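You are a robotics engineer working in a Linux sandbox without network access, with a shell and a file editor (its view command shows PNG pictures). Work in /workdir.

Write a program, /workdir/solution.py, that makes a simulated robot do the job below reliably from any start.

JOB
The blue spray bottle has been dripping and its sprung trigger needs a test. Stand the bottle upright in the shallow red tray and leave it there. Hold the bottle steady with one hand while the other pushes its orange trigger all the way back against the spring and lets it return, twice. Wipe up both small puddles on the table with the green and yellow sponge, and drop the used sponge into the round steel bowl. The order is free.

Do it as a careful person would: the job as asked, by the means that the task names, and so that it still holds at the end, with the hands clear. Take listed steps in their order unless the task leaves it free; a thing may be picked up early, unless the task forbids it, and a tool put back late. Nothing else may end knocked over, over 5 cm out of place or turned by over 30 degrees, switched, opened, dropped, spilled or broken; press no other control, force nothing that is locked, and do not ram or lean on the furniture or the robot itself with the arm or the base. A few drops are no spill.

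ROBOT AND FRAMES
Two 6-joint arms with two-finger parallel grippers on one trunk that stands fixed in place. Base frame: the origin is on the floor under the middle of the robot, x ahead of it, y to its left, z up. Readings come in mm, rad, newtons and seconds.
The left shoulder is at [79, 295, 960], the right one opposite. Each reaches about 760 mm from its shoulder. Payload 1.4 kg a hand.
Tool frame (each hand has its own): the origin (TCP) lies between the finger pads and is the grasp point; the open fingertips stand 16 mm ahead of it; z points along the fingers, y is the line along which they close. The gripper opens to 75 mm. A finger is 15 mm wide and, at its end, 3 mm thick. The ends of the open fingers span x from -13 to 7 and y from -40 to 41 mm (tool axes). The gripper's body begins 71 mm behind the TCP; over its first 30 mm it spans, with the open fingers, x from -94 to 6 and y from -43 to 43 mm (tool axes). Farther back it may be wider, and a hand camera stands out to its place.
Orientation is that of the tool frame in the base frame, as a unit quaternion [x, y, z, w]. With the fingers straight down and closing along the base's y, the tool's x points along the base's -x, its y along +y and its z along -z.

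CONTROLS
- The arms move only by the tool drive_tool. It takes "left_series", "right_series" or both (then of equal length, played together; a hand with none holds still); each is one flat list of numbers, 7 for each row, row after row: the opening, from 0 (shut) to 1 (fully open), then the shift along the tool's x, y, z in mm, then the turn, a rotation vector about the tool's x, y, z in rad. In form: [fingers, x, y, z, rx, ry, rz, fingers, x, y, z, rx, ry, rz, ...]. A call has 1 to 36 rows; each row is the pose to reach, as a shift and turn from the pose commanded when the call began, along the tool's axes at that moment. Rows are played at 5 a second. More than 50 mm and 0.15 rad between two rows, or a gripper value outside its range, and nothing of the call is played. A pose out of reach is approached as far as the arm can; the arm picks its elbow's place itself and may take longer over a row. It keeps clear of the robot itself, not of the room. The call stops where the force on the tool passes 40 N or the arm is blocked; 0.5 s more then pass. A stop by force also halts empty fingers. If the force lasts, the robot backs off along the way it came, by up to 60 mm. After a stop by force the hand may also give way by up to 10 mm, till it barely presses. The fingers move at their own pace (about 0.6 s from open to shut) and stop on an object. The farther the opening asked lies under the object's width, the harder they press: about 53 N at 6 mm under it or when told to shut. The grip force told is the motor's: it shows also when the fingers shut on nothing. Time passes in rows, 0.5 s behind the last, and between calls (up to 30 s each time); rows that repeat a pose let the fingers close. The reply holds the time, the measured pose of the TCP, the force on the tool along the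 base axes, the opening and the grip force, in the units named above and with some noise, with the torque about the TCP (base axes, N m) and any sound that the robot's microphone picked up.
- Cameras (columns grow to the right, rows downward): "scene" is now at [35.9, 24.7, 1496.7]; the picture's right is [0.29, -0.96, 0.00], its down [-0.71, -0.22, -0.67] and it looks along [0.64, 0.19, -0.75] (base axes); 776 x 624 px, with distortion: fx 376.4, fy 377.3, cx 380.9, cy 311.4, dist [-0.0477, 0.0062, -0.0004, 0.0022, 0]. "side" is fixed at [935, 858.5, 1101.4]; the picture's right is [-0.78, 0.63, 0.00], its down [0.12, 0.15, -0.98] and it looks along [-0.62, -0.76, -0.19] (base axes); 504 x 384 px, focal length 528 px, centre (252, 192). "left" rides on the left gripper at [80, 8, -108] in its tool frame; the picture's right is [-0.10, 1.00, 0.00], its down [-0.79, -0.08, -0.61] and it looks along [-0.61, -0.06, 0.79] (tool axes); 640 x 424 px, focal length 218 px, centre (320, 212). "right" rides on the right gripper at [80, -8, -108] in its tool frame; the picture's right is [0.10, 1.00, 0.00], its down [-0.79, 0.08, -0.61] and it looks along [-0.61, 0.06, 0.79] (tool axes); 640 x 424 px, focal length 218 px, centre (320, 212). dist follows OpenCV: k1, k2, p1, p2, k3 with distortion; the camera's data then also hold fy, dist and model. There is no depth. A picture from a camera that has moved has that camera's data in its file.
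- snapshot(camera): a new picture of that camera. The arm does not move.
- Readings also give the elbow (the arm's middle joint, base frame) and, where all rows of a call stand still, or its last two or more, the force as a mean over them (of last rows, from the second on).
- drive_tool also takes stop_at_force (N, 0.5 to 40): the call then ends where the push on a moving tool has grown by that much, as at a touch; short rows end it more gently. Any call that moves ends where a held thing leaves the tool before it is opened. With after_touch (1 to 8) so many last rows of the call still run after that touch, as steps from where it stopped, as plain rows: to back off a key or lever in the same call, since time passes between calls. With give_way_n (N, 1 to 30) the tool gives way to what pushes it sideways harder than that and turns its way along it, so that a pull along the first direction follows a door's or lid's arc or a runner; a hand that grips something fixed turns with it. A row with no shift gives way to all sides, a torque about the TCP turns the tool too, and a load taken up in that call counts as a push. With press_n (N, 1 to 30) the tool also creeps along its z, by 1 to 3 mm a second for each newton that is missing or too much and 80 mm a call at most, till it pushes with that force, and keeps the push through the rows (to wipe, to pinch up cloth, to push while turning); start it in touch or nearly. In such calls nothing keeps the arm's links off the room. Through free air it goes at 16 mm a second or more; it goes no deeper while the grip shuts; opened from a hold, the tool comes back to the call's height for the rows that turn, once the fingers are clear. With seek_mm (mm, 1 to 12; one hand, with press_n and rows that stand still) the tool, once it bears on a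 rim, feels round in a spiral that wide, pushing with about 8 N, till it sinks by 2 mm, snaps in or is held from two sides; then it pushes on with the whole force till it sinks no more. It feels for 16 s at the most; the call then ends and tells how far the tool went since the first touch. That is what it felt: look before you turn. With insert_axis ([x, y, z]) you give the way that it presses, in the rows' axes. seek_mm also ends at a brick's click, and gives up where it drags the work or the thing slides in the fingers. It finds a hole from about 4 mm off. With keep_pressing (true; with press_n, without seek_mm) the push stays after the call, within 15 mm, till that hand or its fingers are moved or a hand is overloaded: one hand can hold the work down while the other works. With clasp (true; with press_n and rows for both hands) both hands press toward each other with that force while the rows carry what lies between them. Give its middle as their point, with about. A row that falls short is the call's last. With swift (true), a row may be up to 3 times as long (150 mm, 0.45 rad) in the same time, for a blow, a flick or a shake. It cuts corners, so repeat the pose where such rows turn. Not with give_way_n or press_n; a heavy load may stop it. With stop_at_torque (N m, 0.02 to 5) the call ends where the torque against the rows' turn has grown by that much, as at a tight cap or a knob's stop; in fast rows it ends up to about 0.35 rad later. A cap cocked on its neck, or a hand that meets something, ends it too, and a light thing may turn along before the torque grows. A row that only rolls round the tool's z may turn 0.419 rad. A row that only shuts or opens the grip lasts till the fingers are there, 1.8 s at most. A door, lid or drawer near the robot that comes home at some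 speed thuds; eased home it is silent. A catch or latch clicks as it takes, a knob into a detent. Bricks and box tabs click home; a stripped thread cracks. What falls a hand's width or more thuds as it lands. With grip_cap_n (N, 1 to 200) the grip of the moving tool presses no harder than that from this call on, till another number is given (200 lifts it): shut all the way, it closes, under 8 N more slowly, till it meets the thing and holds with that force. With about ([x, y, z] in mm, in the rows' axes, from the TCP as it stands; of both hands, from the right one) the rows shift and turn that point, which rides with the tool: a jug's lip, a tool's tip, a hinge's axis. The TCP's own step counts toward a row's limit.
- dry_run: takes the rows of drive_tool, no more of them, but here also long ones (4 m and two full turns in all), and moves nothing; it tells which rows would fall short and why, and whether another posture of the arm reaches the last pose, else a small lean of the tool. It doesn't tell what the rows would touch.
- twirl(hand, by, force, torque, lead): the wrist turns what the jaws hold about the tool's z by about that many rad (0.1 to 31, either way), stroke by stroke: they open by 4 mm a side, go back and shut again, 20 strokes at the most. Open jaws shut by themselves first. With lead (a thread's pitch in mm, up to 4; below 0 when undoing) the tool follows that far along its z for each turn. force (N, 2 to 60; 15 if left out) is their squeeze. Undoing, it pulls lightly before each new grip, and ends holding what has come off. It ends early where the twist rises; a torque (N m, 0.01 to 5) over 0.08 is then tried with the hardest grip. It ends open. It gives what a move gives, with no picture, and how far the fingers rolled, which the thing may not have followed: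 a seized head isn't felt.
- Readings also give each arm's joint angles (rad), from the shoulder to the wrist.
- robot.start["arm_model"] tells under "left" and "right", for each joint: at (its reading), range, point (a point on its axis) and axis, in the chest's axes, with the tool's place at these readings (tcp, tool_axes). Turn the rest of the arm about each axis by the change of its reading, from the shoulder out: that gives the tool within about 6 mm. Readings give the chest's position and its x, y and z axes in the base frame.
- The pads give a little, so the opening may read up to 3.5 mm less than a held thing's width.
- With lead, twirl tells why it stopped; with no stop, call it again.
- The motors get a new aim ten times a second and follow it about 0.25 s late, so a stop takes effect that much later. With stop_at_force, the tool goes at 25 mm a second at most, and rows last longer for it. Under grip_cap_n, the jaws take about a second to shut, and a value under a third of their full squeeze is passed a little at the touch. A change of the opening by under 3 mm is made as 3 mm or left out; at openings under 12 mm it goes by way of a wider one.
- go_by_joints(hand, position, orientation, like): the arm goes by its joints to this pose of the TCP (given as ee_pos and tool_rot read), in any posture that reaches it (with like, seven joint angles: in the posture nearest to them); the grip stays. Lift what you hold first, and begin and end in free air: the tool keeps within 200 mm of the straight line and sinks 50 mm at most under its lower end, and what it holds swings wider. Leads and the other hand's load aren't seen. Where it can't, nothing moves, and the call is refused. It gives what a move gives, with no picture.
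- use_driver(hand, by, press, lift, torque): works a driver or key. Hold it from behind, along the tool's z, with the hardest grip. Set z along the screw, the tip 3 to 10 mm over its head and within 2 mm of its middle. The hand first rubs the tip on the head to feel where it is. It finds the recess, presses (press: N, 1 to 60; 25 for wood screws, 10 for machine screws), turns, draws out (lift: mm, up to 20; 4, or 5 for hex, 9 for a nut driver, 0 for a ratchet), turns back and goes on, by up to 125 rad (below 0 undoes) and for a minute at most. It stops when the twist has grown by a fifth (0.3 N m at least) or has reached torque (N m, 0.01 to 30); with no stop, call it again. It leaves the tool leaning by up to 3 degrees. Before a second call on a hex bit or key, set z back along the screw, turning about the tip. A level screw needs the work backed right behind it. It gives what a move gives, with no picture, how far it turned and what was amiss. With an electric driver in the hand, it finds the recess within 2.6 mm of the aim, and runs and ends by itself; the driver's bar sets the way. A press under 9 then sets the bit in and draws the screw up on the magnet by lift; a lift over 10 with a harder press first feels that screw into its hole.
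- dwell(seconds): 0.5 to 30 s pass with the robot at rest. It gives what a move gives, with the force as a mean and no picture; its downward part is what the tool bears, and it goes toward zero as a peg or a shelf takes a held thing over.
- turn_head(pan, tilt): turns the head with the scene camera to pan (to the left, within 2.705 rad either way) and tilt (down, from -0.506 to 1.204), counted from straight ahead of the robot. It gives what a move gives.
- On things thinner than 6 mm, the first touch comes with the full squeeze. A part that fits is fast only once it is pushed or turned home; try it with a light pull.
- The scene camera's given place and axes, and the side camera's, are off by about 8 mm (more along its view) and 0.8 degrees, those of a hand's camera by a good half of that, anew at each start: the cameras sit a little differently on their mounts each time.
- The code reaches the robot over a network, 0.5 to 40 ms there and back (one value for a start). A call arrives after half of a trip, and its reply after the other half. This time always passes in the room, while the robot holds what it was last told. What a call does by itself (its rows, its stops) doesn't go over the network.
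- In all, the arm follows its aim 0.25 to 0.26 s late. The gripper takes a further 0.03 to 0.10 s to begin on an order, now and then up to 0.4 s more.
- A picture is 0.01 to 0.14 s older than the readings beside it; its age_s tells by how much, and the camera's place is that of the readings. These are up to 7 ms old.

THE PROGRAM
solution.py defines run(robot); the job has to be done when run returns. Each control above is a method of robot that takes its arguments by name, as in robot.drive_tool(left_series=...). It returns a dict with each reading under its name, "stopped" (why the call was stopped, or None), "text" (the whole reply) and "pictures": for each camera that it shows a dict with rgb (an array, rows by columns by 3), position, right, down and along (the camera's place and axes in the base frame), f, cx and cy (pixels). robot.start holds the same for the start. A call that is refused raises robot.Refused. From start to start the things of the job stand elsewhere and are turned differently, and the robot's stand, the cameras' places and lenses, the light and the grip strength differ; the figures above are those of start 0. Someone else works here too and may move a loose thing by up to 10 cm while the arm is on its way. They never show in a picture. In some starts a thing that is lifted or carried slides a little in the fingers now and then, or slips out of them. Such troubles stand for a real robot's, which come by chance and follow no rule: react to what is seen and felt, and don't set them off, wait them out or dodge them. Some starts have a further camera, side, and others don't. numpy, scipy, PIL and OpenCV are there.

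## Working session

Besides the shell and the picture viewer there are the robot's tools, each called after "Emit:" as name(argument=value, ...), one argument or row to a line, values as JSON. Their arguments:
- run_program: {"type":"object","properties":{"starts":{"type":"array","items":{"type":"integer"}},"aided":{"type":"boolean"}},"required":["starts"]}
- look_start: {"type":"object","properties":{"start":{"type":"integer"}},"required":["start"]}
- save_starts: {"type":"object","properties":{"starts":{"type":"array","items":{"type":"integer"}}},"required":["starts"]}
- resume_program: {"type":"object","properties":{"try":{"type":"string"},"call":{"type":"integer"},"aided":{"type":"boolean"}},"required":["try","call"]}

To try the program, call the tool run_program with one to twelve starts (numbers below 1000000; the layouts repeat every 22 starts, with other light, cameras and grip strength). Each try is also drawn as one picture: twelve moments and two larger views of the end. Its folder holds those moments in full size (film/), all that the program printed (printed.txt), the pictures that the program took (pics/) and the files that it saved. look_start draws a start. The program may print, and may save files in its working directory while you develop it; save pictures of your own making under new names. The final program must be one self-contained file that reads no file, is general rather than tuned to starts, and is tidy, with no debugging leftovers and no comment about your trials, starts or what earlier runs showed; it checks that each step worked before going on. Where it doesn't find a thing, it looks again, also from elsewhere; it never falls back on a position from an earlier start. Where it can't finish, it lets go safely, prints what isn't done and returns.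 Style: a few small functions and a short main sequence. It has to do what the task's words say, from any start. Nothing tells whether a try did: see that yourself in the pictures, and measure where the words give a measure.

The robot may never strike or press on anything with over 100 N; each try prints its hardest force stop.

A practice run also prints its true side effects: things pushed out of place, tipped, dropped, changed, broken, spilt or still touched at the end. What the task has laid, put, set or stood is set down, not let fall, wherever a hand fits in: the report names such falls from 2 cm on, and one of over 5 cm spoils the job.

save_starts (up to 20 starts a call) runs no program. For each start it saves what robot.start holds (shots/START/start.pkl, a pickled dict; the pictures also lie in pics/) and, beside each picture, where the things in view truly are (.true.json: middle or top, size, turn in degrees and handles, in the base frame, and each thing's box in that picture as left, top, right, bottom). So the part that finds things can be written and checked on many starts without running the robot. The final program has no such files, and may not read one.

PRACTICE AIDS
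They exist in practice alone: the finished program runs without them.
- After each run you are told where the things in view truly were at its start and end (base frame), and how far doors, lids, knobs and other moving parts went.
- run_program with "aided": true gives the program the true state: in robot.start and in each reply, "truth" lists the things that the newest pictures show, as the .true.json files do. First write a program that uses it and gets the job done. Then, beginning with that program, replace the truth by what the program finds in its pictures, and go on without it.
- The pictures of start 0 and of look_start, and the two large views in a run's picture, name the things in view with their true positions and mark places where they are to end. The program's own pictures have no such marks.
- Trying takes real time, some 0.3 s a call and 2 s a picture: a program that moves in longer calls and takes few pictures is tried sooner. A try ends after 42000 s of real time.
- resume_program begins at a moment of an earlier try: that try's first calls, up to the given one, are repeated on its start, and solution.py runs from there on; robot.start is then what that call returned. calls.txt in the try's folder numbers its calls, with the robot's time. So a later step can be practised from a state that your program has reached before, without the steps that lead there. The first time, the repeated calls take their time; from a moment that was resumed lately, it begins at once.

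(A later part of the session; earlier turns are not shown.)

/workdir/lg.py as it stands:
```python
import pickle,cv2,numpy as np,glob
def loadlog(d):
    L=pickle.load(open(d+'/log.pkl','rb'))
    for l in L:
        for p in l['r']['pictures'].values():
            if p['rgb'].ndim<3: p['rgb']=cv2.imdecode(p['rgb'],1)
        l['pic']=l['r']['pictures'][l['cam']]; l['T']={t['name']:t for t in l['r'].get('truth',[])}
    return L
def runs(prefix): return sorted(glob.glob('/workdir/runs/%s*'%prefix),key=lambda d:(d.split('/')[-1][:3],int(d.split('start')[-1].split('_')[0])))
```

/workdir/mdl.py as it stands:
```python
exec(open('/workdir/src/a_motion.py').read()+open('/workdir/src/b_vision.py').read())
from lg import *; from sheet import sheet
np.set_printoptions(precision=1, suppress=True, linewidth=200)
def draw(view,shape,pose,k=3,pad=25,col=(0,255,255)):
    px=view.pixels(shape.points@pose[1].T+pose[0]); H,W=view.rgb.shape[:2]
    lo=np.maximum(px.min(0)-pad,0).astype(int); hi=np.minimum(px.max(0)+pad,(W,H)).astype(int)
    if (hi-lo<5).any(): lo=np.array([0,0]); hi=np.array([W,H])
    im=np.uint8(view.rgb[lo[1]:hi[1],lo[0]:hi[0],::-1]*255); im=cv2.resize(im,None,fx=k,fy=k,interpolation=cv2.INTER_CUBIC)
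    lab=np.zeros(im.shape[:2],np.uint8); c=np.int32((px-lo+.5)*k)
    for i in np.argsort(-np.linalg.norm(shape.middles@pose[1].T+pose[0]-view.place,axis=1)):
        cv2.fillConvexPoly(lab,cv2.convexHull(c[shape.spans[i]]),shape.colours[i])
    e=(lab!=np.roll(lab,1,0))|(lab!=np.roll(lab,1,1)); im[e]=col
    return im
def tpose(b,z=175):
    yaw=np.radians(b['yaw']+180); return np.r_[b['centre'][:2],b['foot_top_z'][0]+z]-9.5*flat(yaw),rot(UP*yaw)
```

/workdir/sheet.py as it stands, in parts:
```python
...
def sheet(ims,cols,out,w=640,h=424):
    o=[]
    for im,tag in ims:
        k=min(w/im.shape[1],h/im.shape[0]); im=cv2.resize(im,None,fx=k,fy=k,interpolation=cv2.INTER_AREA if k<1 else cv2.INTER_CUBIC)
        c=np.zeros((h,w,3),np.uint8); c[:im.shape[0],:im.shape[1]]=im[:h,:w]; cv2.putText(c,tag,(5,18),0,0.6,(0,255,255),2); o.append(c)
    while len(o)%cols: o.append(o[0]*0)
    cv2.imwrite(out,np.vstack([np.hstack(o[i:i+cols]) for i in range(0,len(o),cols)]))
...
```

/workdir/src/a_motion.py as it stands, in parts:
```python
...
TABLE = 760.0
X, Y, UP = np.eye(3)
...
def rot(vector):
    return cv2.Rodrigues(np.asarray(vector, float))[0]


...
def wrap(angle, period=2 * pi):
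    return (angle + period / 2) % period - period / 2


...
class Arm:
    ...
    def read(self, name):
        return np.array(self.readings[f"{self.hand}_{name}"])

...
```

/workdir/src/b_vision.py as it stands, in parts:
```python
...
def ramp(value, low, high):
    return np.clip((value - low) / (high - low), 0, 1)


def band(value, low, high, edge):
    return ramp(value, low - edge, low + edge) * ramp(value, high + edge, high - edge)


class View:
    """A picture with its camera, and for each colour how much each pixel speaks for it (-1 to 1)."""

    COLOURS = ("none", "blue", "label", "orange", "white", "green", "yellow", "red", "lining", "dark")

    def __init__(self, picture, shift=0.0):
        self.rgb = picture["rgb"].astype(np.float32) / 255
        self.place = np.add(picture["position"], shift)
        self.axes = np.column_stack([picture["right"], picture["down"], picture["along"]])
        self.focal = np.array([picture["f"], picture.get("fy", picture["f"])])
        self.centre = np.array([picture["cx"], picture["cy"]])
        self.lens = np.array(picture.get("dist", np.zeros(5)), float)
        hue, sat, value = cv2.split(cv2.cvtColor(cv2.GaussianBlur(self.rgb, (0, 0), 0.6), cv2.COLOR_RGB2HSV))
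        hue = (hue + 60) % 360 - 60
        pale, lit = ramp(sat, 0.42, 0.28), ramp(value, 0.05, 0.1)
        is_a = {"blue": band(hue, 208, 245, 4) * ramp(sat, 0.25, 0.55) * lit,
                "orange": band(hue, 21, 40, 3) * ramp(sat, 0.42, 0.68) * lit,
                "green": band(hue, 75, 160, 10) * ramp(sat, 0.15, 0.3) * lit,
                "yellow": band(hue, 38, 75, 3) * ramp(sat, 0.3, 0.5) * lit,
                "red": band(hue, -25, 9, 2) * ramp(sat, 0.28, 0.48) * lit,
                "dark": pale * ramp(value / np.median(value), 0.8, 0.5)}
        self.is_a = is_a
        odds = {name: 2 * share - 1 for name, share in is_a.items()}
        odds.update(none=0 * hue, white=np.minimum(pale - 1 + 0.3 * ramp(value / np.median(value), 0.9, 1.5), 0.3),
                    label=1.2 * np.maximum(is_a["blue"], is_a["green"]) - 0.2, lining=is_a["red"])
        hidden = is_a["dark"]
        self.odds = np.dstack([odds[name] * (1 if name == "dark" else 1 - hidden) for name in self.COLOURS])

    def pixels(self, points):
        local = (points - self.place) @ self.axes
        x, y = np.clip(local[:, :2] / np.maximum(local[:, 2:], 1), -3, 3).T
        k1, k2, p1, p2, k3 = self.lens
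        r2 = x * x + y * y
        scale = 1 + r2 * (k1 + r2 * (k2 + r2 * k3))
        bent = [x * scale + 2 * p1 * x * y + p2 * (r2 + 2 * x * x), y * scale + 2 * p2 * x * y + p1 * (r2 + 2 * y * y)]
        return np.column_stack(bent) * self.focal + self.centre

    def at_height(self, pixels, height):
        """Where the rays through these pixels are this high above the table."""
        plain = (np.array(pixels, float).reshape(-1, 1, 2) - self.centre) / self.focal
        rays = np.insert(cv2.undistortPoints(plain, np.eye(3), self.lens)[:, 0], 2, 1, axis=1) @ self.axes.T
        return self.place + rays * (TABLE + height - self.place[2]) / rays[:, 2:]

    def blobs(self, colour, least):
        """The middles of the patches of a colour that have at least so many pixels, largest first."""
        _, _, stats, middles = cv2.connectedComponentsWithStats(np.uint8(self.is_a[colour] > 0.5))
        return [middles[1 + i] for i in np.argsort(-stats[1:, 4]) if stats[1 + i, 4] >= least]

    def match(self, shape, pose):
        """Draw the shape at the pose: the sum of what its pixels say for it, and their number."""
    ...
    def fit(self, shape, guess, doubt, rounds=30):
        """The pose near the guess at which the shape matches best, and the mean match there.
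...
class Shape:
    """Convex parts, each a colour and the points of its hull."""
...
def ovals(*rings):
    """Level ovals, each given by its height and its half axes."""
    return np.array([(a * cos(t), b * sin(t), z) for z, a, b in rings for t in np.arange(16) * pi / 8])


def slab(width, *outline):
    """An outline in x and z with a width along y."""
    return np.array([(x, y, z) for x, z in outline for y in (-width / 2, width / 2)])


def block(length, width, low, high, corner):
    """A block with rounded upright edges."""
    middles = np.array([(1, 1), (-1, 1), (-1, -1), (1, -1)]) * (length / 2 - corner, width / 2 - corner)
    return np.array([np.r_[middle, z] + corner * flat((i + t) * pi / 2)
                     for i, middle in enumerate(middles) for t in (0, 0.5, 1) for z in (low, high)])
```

View /workdir/v/a.png

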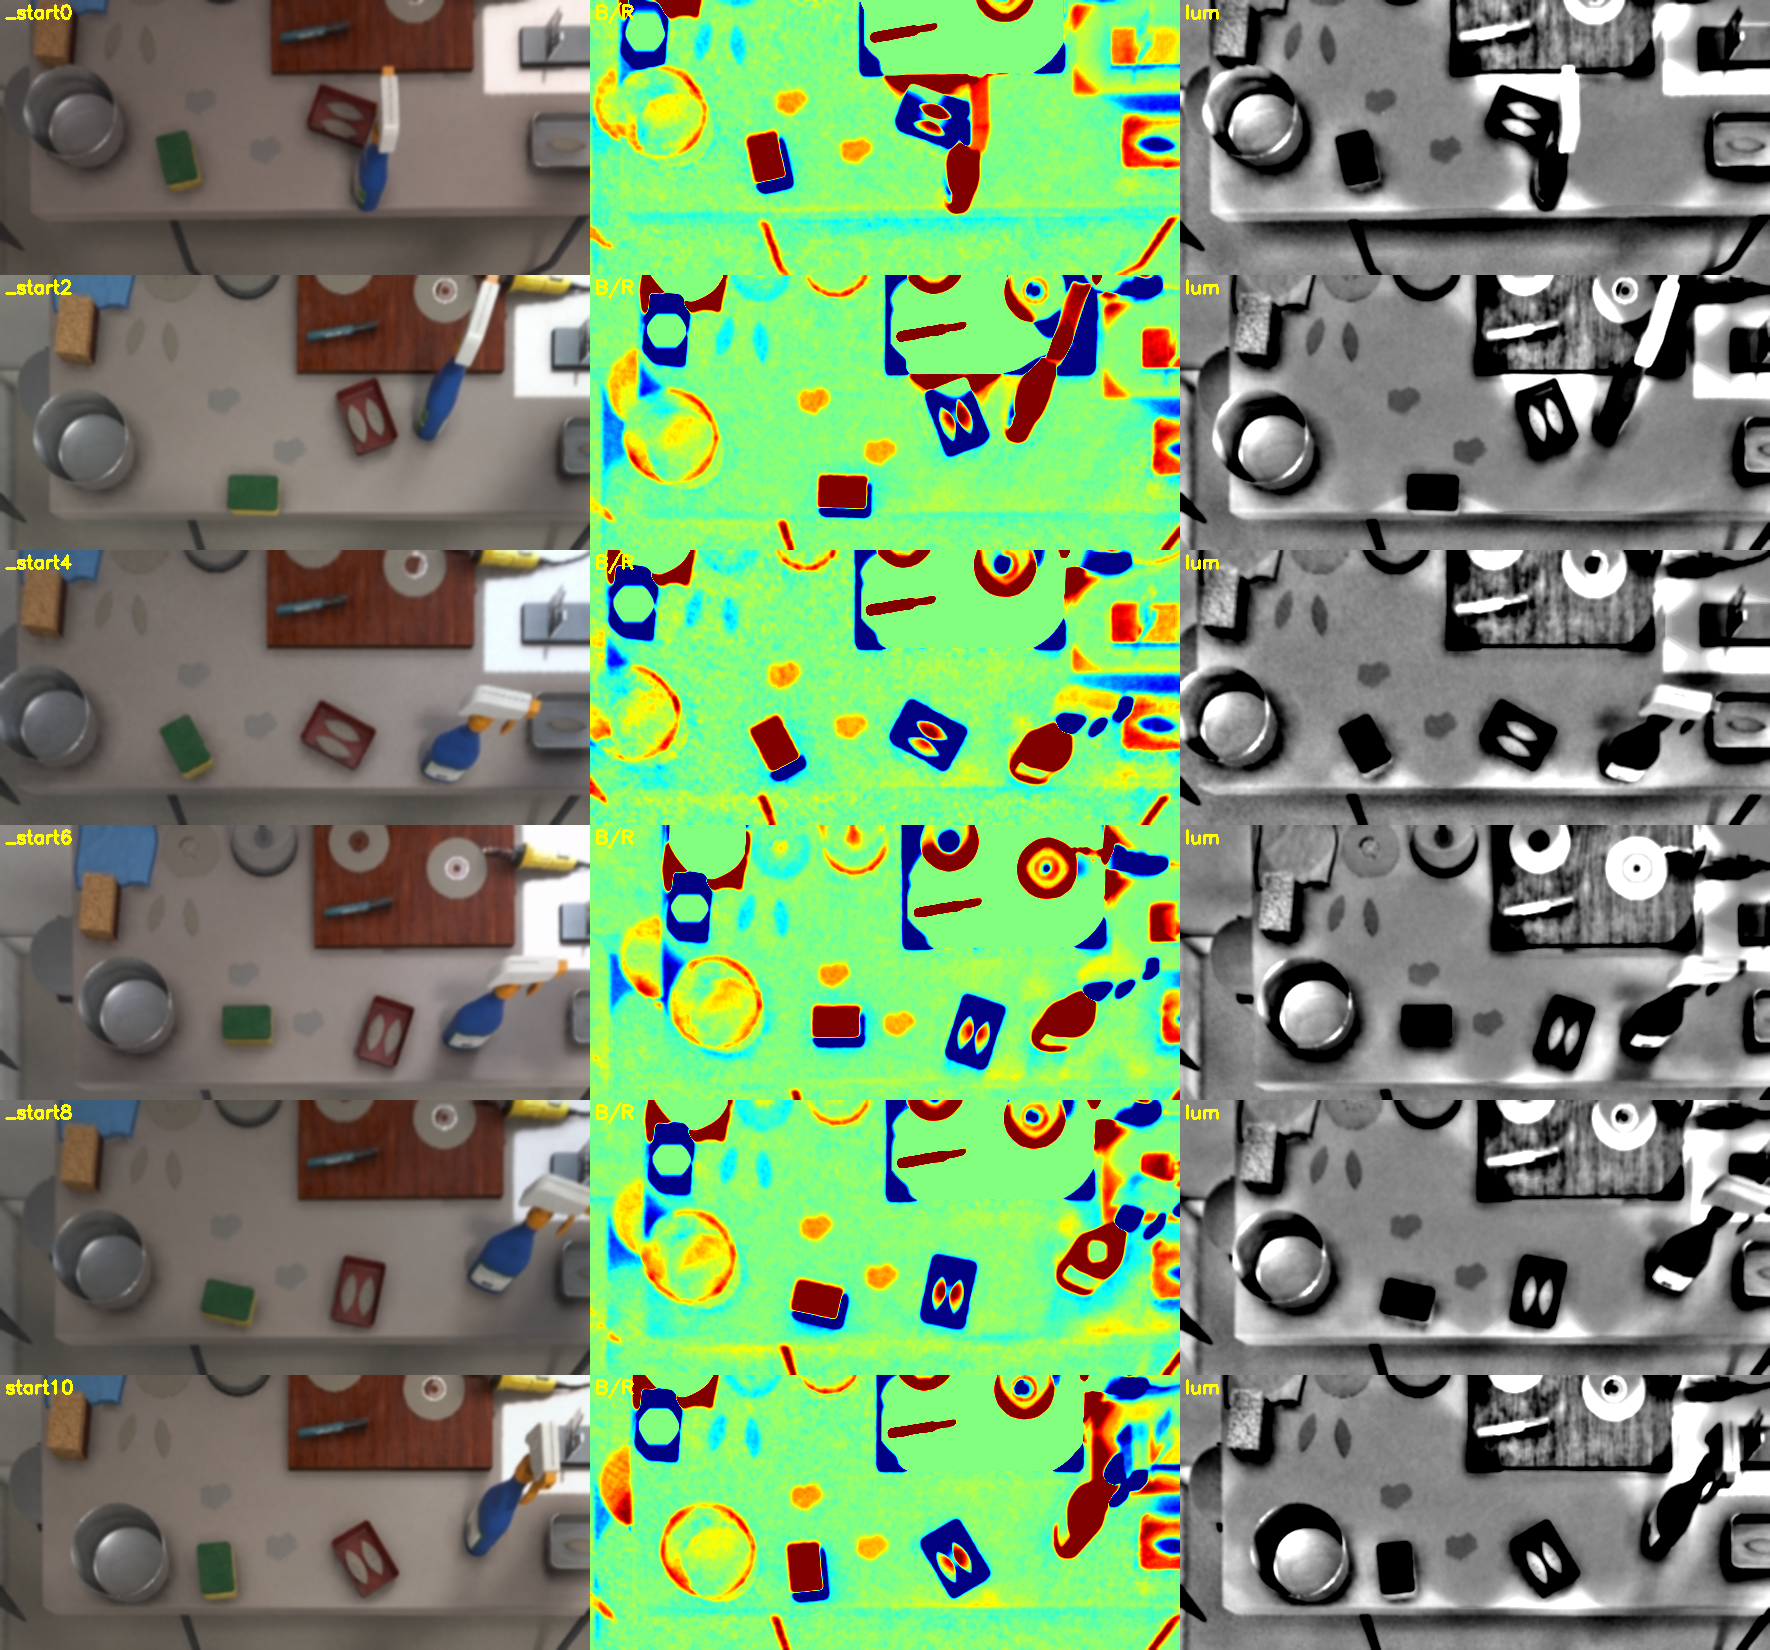

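```bash
cd /workdir/src && python3 - <<'E'
s=open('b_vision.py').read()
a=s.index('        hue, sat, value = cv2.split'); b=s.index('    def pixels(')
s=s[:a]+'''        self.is_a = colour_shares(self.rgb)
        odds = {name: 2 * share - 1 for name, share in self.is_a.items()}
        odds.update(none=0 * odds["red"], lining=self.is_a["red"], white=self.is_a["pale"] - 1 + 0.3 * self.is_a["bright"],
                    label=1.2 * np.maximum(self.is_a["blue"], self.is_a["green"]) - 0.2)
        in_sight = 1 - self.is_a["dark"]
        self.odds = np.dstack([odds[name] * (1 if name == "dark" else in_sight) for name in self.COLOURS])

'''+s[b:]
s=s.replace('''class View:
''','''HUES = {"blue": (208, 255, 4, 0.4), "orange": (21, 40, 3, 0.6), "green": (75, 160, 10, 0.25),
        "yellow": (38, 75, 3, 0.42), "red": (-25, 9, 2, 0.42)}


def colour_shares(rgb):
    """For each colour, how much of each pixel has it. At an edge that is half, however blurred."""
    hue, sat, value = cv2.split(cv2.cvtColor(cv2.GaussianBlur(rgb, (0, 0), 0.6), cv2.COLOR_RGB2HSV))
    hue, light, near = (hue + 60) % 360 - 60, value / np.median(value), np.ones((5, 5), np.uint8)
    shares = {"pale": ramp(sat, 0.42, 0.28), "bright": ramp(light, 0.9, 1.5)}
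    shares["dark"] = shares["pale"] * ramp(light, 0.75, 0.55)
    for name, (low, high, edge, least) in HUES.items():
        fits = band(hue, low, high, edge) * ramp(value, 0.05, 0.1)
        strength = fits * sat * value
        core = cv2.dilate(fits * ramp(sat, least - 0.06, least + 0.06), near)
        shares[name] = core * ramp(strength / (cv2.dilate(strength, near) + 1e-3), 0.2, 0.65) * ramp(sat / least, 0.35, 0.7)
    return shares


class View:
''')
s+='''

BOTTLE = Shape([
    ("blue", ovals((0, 38, 24), (4, 40.5, 26), (10, 40.5, 26))), ("label", ovals((10, 40.5, 26), (72, 40.5, 26))),
    ("blue", ovals((72, 40.5, 26), (88, 39, 25), (108, 30, 20), (125, 19, 15))),
    ("blue", ovals((125, 19, 15), (138, 12.3, 12.3))), ("blue", ovals((138, 12.3, 12.3), (161, 12.3, 12.3))),
    ("orange", ovals((161, 15.8, 15.8), (181, 15.8, 15.8))), ("orange", ovals((181, 10.3, 10.3), (194, 10.3, 10.3))),
    ("white", slab(23, (-15, 193), (44, 201), (44, 224), (-15, 224))),
    ("white", slab(23, (-39, 186), (-32, 183), (-15, 193), (-15, 224), (-27, 221))),
    ("orange", slab(16, (44, 207), (58, 207), (58, 223), (44, 223))),
    ("orange", slab(13, (34, 200), (39, 200), (46.5, 174), (41.5, 174))),
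    ("orange", slab(13, (46.5, 174), (41.5, 174), (37, 156), (42, 156)))], origin=170 * UP)
SPONGE = Shape([("yellow", block(90, 60, 0, 24, 5)), ("green", block(90, 60, 24, 32, 5))])
TRAY = Shape([("red", block(125, 85, 0, 22, 7)), ("lining", block(88, 62, 12, 12.5, 15))])
COLLAR = 170.0


def heading(pose):
    return atan2(pose[1][1, 0], pose[1][0, 0])


def standing(place, yaw, height=0.0):
    return np.array([place[0], place[1], TABLE + height]), rot(UP * yaw)


def within_reach(place):
    return 230 < place[0] < 700 and abs(place[1]) < 620


# ---------------------------------------------------------------- finding things in the head camera's picture

def find(view, shape, colour, seen_at, origin_at, least, good):
    """The pose of a shape that stands on the table at one of the patches of its colour, or None."""
    found = []
    for middle in view.blobs(colour, least):
        place = view.at_height(middle, seen_at)[0]
        if within_reach(place):
            guesses = [standing(place + shift, yaw, origin_at) for yaw in np.arange(24) * pi / 12
                       for shift in (0, 15 * X, -15 * X, 15 * Y, -15 * Y)]
            guess = max(guesses, key=lambda pose: view.match(shape, pose)[0])
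            found.append(view.fit(shape, guess, np.array([15, 15, 0, 0, 0, 0.3]), rounds=18))
    pose, quality = max(found, key=lambda pair: pair[1], default=(None, 0))
    return pose if quality > good else None


def find_bottle(view):
    return find(view, BOTTLE, "blue", 85, COLLAR, 200, 0.25)


def find_sponge(view):
    return find(view, SPONGE, "green", 32, 0, 250, 0.45)


def find_tray(view):
    return find(view, TRAY, "red", 12, 0, 250, 0.3)


CELL = 2.0
GRID = np.dstack(np.meshgrid(np.arange(220, 780, CELL), np.arange(-640, 640, CELL), indexing="ij"))


def from_above(view, height=0.0):
    """The picture's log colours, laid on the grid at this height above the table."""
    pixels = view.pixels(np.insert(GRID, 2, TABLE + height, axis=2).reshape(-1, 3)).reshape(GRID.shape)
    laid = cv2.remap(view.rgb, pixels.astype(np.float32), None, cv2.INTER_LINEAR)
    return np.log(cv2.GaussianBlur(laid, (0, 0), 1.2) + 0.01)


def slopes(image):
    return cv2.Sobel(image, -1, 0, 1) / 8 + 1j * cv2.Sobel(image, -1, 1, 0) / 8


def find_bowl(view):
    """The middle of the bowl, as the best ring of edges of its rim's size, or None."""
    slope = slopes(from_above(view, 62).mean(axis=2))
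    edges = slope ** 2 / (np.abs(slope) ** 2 + 0.015 ** 2)
    offsets = (np.arange(-48, 49)[:, None] + 1j * np.arange(-48, 49)) * CELL + 1e-6
    ring = ramp(np.abs(np.abs(offsets) - 84), 6, 3) * (offsets / np.abs(offsets)) ** 2
    score = (cv2.filter2D(edges.real, -1, ring.real) + cv2.filter2D(edges.imag, -1, ring.imag)) / np.abs(ring).sum()
    best = np.unravel_index(score.argmax(), score.shape)
    DBG['bowl'] = score.max(), np.where(np.linalg.norm(GRID - GRID[best], axis=2) > 60, score, 0).max()
    return np.r_[GRID[best], TABLE] if score[best] > 0.4 else None


def table_map(view):
    """Masks on the grid: where the table is bare, and where it looks wet (a little bluer and darker)."""
    laid = from_above(view)
    tint, shade = laid[..., 2] - laid[..., 0], laid.mean(axis=2)
    smooth = np.abs(slopes(shade)) < 0.008
    middle = smooth & (np.abs(GRID[..., 0] - 480) < 100) & (np.abs(GRID[..., 1]) < 330)
    plain = smooth & (np.abs(tint - np.median(tint[middle])) < 0.035) & (np.abs(shade - np.median(shade[middle])) < 0.35)
    weight = cv2.GaussianBlur(np.float32(plain), (0, 0), 14) + 1e-4
    tint, shade = (layer - cv2.GaussianBlur(layer * plain, (0, 0), 14) / weight for layer in (tint, shade))
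    wet = (tint - 0.5 * shade > 0.05) & (0.025 < tint) & (tint < 0.14) & (-0.17 < shade) & (shade < 0.03)
    bare = (np.abs(tint) < 0.04) & (np.abs(slopes(laid.mean(axis=2))) < 0.012)
    return bare & ~wet, wet


def find_puddles(view, least=500):
    """The grid points of each wet patch of at least so many mm2 that has bare table round it."""
    bare, wet = table_map(view)
    count, labels = cv2.connectedComponents(cv2.morphologyEx(np.uint8(wet), cv2.MORPH_OPEN, np.ones((2, 2))))
    puddles = []
    for patch in (labels == label for label in range(1, count)):
        if least <= patch.sum() * CELL ** 2 < 6000 and within_reach(GRID[patch].mean(axis=0)):
            gap = cv2.distanceTransform(np.uint8(~patch), cv2.DIST_L2, 3) * CELL
            DBG.setdefault('pud', []).append((GRID[patch].mean(axis=0), patch.sum() * 4, round(bare[(8 < gap) & (gap < 16)].mean(), 2)))
            if bare[(8 < gap) & (gap < 16)].mean() > 0.6:
                puddles.append(GRID[patch])
    return sorted(puddles, key=len, reverse=True)
DBG = {}
'''
open('b_vision.py','w').write(s)
E
cd ..; cat > t6.py <<'E'
from mdl import *
import time,sys
ims=[]
def sp(s):
    c=np.array(s['corners'])[:,:2]; e=max(c[1]-c[0],c[2]-c[1],key=np.linalg.norm); return c.mean(0),atan2(e[1],e[0])
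for d in runs(sys.argv[1]):
    L=loadlog(d); T={}
    for l in L[::-1]: T.update(l['T'])
    v=View(L[0]['pic']); t0=time.time(); DBG.clear()
    b,s,t,w,p=find_bottle(v),find_sponge(v),find_tray(v),find_bowl(v),find_puddles(v)
    g=tpose(T['spray bottle']); c,sy=sp(T['sponge']); tt=T['red scrap tray']
    print(d[-7:],'B',(b[0]-g[0])[:2],round(np.degrees(wrap(heading(b)-heading(g)))),round(np.divide(*v.match(BOTTLE,b)),2),'S',s[0][:2]-c,round(np.degrees(wrap(heading(s)-sy,pi))),round(np.divide(*v.match(SPONGE,s)),2),
      'T',t[0][:2]-tt['centre'][:2],round(np.degrees(wrap(heading(t)-np.radians(tt['yaw']),pi))),round(np.divide(*v.match(TRAY,t)),2),'W',w is not None and w[:2]-T['rinse bowl']['centre'][:2],np.round(DBG['bowl'],2).tolist(),round(time.time()-t0,1))
    print('     ',[(a.round().tolist(),int(n),float(r)) for a,n,r in DBG['pud']])
    bare,wet=table_map(v); m=np.uint8(np.dstack([wet*255,bare*160,bare*160]))[::-1,::-1]
    if len(ims)<24: ims+=[(draw(v,BOTTLE,b,4,8),''),(draw(v,SPONGE,s,4,8),''),(draw(v,TRAY,t,4,8),''),(m,'')]
sheet(ims,8,'v/a.png',240,260)
E
python3 t6.py 009
```

```text
_start0 B [ 4.4 -8.7] 0 0.49 S [  0.  -10.1] 1 0.68 T [-0.  -6.5] 0 0.45 W [ -4. -11.] [0.63, 0.62] 0.4
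      [([511.0, -478.0], 3432, 0.13), ([503.0, 93.0], 2496, 1.0), ([558.0, 472.0], 4728, 0.03), ([543.0, -542.0], 1648, 0.04), ([631.0, 522.0], 2616, 0.07), ([600.0, 222.0], 2428, 1.0)]
_start1 B [  2.9 -20.4] 1 0.48 S [  0.4 -17.7] 1 0.81 T [  3.1 -19.7] 1 0.41 W [ -7. -22.] [0.7, 0.54] 0.4
      [([277.0, 600.0], 1144, 0.13), ([304.0, 325.0], 1272, 0.6), ([384.0, -509.0], 1624, 0.14), ([453.0, 606.0], 2812, 0.11), ([413.0, 340.0], 2236, 0.01), ([455.0, 270.0], 544, 0.04), ([453.0, 32.0], 2352, 0.99), ([548.0, -203.0], 2404, 0.34), ([525.0, -562.0], 704, 0.18), ([553.0, 164.0], 2464, 1.0), ([554.0, 384.0], 644, 0.46), ([661.0, 553.0], 3064, 0.17)]
_start2 B [  0.3 -11.9] -1 0.56 S [-3.5 -6.8] 1 0.92 T [ 0.7 -9.4] -1 0.42 W [-34. -36.] [0.65, 0.53] 0.4
      [([280.0, 607.0], 1132, 0.1), ([460.0, 609.0], 2496, 0.08), ([438.0, 432.0], 5996, 0.15), ([419.0, -545.0], 1460, 0.01), ([450.0, 44.0], 2500, 0.99), ([530.0, 508.0], 2408, 0.23), ([538.0, 566.0], 1356, 0.19), ([553.0, 176.0], 2560, 1.0), ([674.0, 584.0], 3488, 0.27)]
_start3 B [ 2.4 -7.6] -1 0.56 S [-7.6 -0.2] 0 0.89 T [-1.4 -3.8] 2 0.46 W [-40. -30.] [0.66, 0.62] 0.4
      [([297.0, 352.0], 1620, 0.5), ([404.0, 480.0], 1188, 0.07), ([447.0, 100.0], 2620, 1.0), ([530.0, -204.0], 1748, 0.55), ([583.0, 584.0], 832, 0.18), ([547.0, 234.0], 2668, 0.99), ([558.0, 512.0], 1288, 0.33), ([678.0, -429.0], 860, 0.37), ([683.0, 611.0], 988, 0.28)]
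_start4 B [-4.3 -7.4] -1 0.48 S [-2.5  2.9] 2 0.9 T [-1.6 -1. ] 1 0.41 W [-28. -35.] [0.6, 0.55] 0.4
      [([348.0, -481.0], 4768, 0.4), ([451.0, 103.0], 2504, 0.99), ([453.0, -505.0], 1724, 0.05), ([487.0, -481.0], 740, 0.0), ([552.0, 575.0], 1604, 0.28), ([554.0, 236.0], 2656, 0.99), ([696.0, 615.0], 916, 0.29)]
_start5 B [-2.5 -1.3] 2 0.48 S [-0.9 -2.8] 1 0.77 T [-0.2 -3.6] 1 0.39 W [-37. -31.] [0.62, 0.51] 0.4
      [([238.0, 242.0], 1280, 0.42), ([279.0, 425.0], 704, 0.74), ([369.0, -474.0], 4756, 0.21), ([323.0, 477.0], 716, 0.56), ([331.0, -380.0], 1380, 0.58), ([323.0, 380.0], 1332, 0.46), ([451.0, 48.0], 2372, 0.97), ([534.0, -327.0], 2200, 0.46), ([529.0, -501.0], 1964, 0.02), ([551.0, 178.0], 2436, 0.99), ([550.0, -384.0], 840, 0.15), ([614.0, 426.0], 1276, 0.17), ([650.0, 553.0], 756, 0.25)]
_start6 B [ 4.5 11.8] 2 0.47 S [3.7 3.5] 1 0.81 T [5.  8.2] 0 0.4 W [-2. -6.] [0.67, 0.48] 0.6
      [([267.0, 584.0], 776, 0.12), ([397.0, 596.0], 2264, 0.13), ([387.0, 379.0], 1448, 0.01), ([379.0, 332.0], 608, 0.01), ([406.0, 6.0], 2292, 0.99), ([416.0, -597.0], 1004, 0.13), ([471.0, -274.0], 1584, 0.79), ([523.0, 479.0], 964, 0.24), ([505.0, 136.0], 2372, 1.0), ([505.0, -362.0], 520, 0.41), ([530.0, 391.0], 648, 0.27)]
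_start7 B [-7.5 -7.3] 0 0.5 S [-15.8  -7.1] 0 0.76 T [-15.1  -5.2] 1 0.3 W [-35. -17.] [0.67, 0.52] 0.4
      [([244.0, 576.0], 952, 0.07), ([372.0, 591.0], 2908, 0.13), ([454.0, 310.0], 5376, 0.1), ([488.0, -5.0], 2548, 0.98), ([518.0, 574.0], 660, 0.18), ([568.0, 371.0], 1268, 0.49), ([574.0, 464.0], 748, 0.4), ([585.0, 125.0], 2488, 1.0), ([699.0, 501.0], 2964, 0.17)]
_start8 B [ -0.7 -13.3] 1 0.45 S [-2.6 -9.2] 1 0.87 T [ 0.9 -9.5] 0 0.48 W [ -8. -17.] [0.66, 0.52] 0.4
      [([274.0, 602.0], 1404, 0.2), ([303.0, 350.0], 704, 0.55), ([467.0, 606.0], 3860, 0.17), ([431.0, 428.0], 1524, 0.0), ([450.0, 42.0], 2584, 1.0), ([524.0, 551.0], 1380, 0.26), ([552.0, -329.0], 616, 0.38), ([549.0, 172.0], 2532, 1.0), ([570.0, 513.0], 716, 0.2), ([570.0, 449.0], 672, 0.24), ([672.0, 565.0], 3684, 0.28)]
_start9 B [2.6 4.5] 0 0.45 S [-3.1  2.6] 1 0.89 T [3.8 4.6] -1 0.35 W [-8. -2.] [0.72, 0.55] 0.4
      [([264.0, 607.0], 656, 0.09), ([302.0, 325.0], 1840, 0.62), ([499.0, 596.0], 4448, 0.16), ([414.0, 399.0], 2340, 0.05), ([441.0, 327.0], 952, 0.04), ([452.0, 55.0], 2520, 1.0), ([471.0, -536.0], 516, 0.14), ([545.0, 532.0], 856, 0.38), ([550.0, 187.0], 2532, 1.0), ([559.0, 443.0], 632, 0.43), ([677.0, 574.0], 2840, 0.23)]
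start10 B [4.  6.6] 2 0.55 S [6.7 8.8] 0 0.86 T [ 8.  10.3] 0 0.38 W [4. 7.] [0.69, 0.56] 0.4
      [([261.0, 619.0], 724, 0.18), ([446.0, -517.0], 3236, 0.09), ([460.0, 60.0], 2412, 1.0), ([492.0, -586.0], 904, 0.0), ([561.0, 191.0], 2544, 1.0), ([654.0, 591.0], 3020, 0.19)]
```

View /workdir/v/a.png

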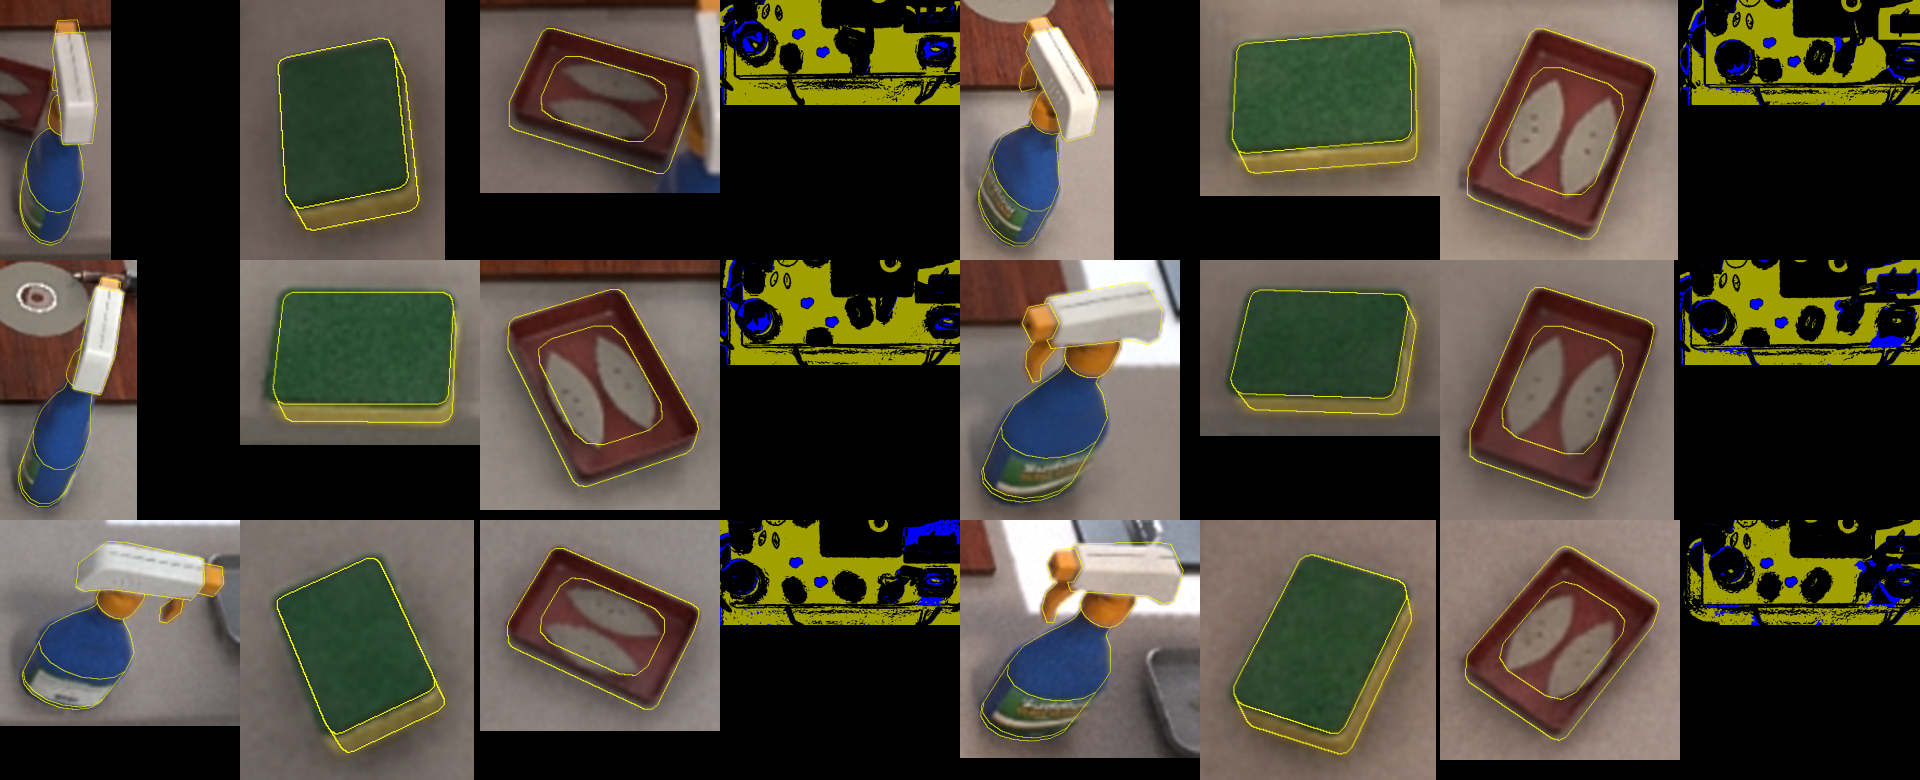

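```bash
cd /workdir; cat > t7.py <<'E'
from mdl import *
ims=[]
for d in runs('009')[:6]:
    L=loadlog(d); T={}
    for l in L[::-1]: T.update(l['T'])
    v=View(L[0]['pic']); c=np.array(T['rinse bowl']['centre'][:2]); s=find_sponge(v); off=s[0][:2]-np.array(T['sponge']['corners'])[:,:2].mean(0)
    for h in (62,3):
        g=np.dstack(np.meshgrid(np.arange(150,-150,-1.),np.arange(150,-150,-1.),indexing='ij'))+c+off
        px=v.pixels(np.insert(g,2,TABLE+h,axis=2).reshape(-1,3)).reshape(g.shape).astype(np.float32)
        im=np.uint8(np.clip(cv2.remap(v.rgb,px,None,cv2.INTER_CUBIC)[...,::-1]*350,0,255)).copy()
        for r in ((84,) if h>10 else (65,)):
            for a in np.arange(0,6.28,.2): cv2.circle(im,(int(150+r*cos(a)),int(150+r*sin(a))),1,(0,255,255),-1)
        ims.append((im,str(h)))
sheet(ims,6,'v/a.png',300,300)
E
python3 t7.py
```

```text
(no output)
```

View /workdir/v/a.png

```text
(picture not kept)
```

```bash
cd /workdir/src && python3 - <<'E'
s=open('b_vision.py').read()
a=s.index('def find_bowl'); b=s.index('def table_map')
s=s[:a]+'''def rings(view, height, radius):
    """For each grid point, how well the edges in the picture follow a level circle round it."""
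    slope = slopes(from_above(view, height).mean(axis=2))
    edges = slope ** 2 / (np.abs(slope) ** 2 + 0.015 ** 2)
    offsets = (np.arange(-48, 49)[:, None] + 1j * np.arange(-48, 49)) * CELL + 1e-6
    ring = ramp(np.abs(np.abs(offsets) - radius), 6, 3) * (offsets / np.abs(offsets)) ** 2
    return sum(cv2.filter2D(part(edges), -1, part(ring), borderType=cv2.BORDER_CONSTANT)
               for part in (np.real, np.imag)) / np.abs(ring).sum()


def find_bowl(view):
    """The middle of the bowl's foot, from the circles of its rim and of its floor, or None."""
    score = np.minimum(rings(view, 62, 84), rings(view, 7, 73))
    best = np.unravel_index(score.argmax(), score.shape)
    DBG['bowl'] = score.max(), np.where(np.linalg.norm(GRID - GRID[best], axis=2) > 25, score, 0).max()
    return np.r_[GRID[best], TABLE] if score[best] > 0.33 else None


'''+s[b:]
open('b_vision.py','w').write(s)
E
cd ..; python3 t6.py 009 | grep start | sed 's/.*T \[/T [/'
cat > t8.py <<'E'
from mdl import *
ims=[]
for d in runs('009')[:4]:
    L=loadlog(d)
    for i in (1,2):
        l=L[i]; v=View(l['pic']); st=l['st']; h=l['cam']
        p=np.array(st[h+'_ee_pos']); R=Rotation.from_quat(st[h+'_tool_rot']).as_matrix()
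        print(h,R.T@(v.place-p),v.focal,st[h+'_gripper_width'])
        P=np.array([[x,s*37.5,z] for s in (1,-1) for x,z in ((7,16),(-7,16),(7,0),(7,-20),(7,-40))])
        px=v.pixels(P@R.T+p); k=3
        im=cv2.resize(np.uint8(np.clip(v.rgb[150:330,190:450,::-1]*450,0,255)),None,fx=k,fy=k,interpolation=cv2.INTER_CUBIC)
        for u in px: cv2.circle(im,tuple(np.int32((u-(190,150)+.5)*k)),2,(0,255,255),-1)
        ims.append((im,h))
sheet(ims,4,'v/a.png',500,346)
E
python3 t8.py
```

```text
T [-0.  -6.5] 0 0.45 W [ -2. -11.] [0.61, 0.38] 0.4
T [  3.1 -19.7] 1 0.41 W [ -1. -16.] [0.62, 0.38] 0.4
T [ 0.7 -9.4] -1 0.42 W [-2. -2.] [0.58, 0.41] 0.4
T [-1.4 -3.8] 2 0.46 W [-6.  8.] [0.58, 0.45] 0.4
T [-1.6 -1. ] 1 0.41 W [ 2. 13.] [0.57, 0.44] 0.4
T [-0.2 -3.6] 1 0.39 W [-1. -1.] [0.61, 0.37] 0.4
T [5.  8.2] 0 0.4 W [0. 2.] [0.58, 0.39] 0.6
T [-15.1  -5.2] 1 0.3 W [-19. -11.] [0.57, 0.4] 0.4
T [ 0.9 -9.5] 0 0.48 W [-4. -9.] [0.58, 0.39] 0.4
T [3.8 4.6] -1 0.35 W [-4.  4.] [0.63, 0.38] 0.4
T [ 8.  10.3] 0 0.38 W [ 8. 11.] [0.62, 0.38] 0.4
left [  79.8    7.7 -109.2] [218.4 218.4] 75.0
right [  80.1   -8.  -108.1] [218.4 218.4] 75.0
left [  79.6    7.9 -108.7] [218.4 218.4] 74.9
right [  79.8   -7.6 -108.1] [218.4 218.4] 74.9
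left [  79.9    8.  -108.8] [218.4 218.4] 75.0
right [  79.6   -7.5 -108.2] [218.4 218.4] 75.0
left [  80.1    7.6 -109.3] [218.4 218.4] 74.9
right [  80.1   -7.6 -107.9] [218.4 218.4] 74.9
```

View /workdir/v/a.png

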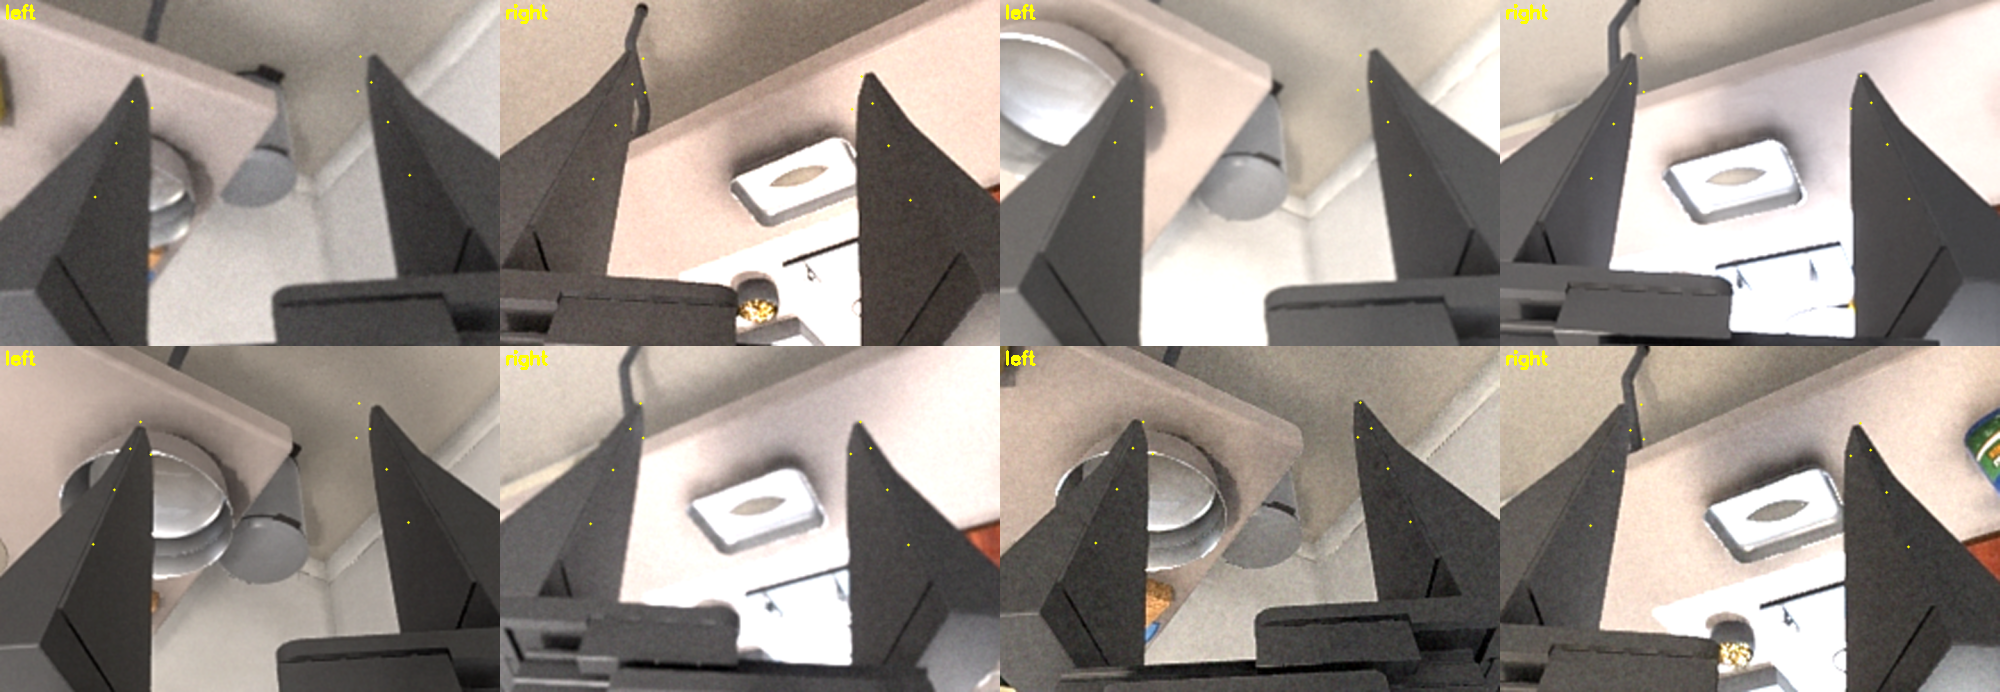

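```bash
cd /workdir; cat > t9.py <<'E'
from mdl import *
from scipy.ndimage import map_coordinates
A=[];Bq=[]
for d in runs('009'):
    L=loadlog(d)
    for i in (1,2,4,5):
        l=L[i]; v=View(l['pic']); st=l['st']; h=l['cam']
        p=np.array(st[h+'_ee_pos']); R=Rotation.from_quat(st[h+'_tool_rot']).as_matrix()
        g=v.rgb.mean(2); ref=np.median(g[270:300,200:230]); dark=np.float32(g<ref*1.55)
        for s in (1,-1):
            zs=np.arange(20,-45,-5.); t=np.arange(0,60,.25)
            def edge(P):
                px=v.pixels(P@R.T+p); m=map_coordinates(dark,px.T[::-1],order=1); k=np.argmax(m<.5); return t[k] if m[0]>.5 and k>0 else np.nan
            A.append([35+edge(np.c_[t*0+7,s*(35+t),t*0+z]) for z in zs])
            Bq.append([-edge(np.c_[-t+4,t*0+s*37.5,t*0+z])+4 for z in zs])
print(zs); print(np.nanmedian(A,0),np.isnan(A).mean(0)); print(np.nanmedian(Bq,0),np.isnan(Bq).mean(0))
E
python3 t9.py 2>/dev/null
```

```text
[ 20.  15.  10.   5.   0.  -5. -10. -15. -20. -25. -30. -35. -40.]
[40.9 38.  39.2 40.  41.2 42.8 44.1 45.5 47.8 49.4 51.  54.  54.9] [0.9 0.9 0.7 0.5 0.4 0.2 0.2 0.1 0.1 0.1 0.1 0.1 0.1]
[ -5.5  -8.8  -8.9 -11.4 -13.8 -17.8 -22.  -24.8 -26.5 -29.  -31.2 -33.4 -35.2] [0.8 0.6 0.4 0.3 0.2 0.1 0.1 0.1 0.1 0.2 0.2 0.3 0.5]
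```

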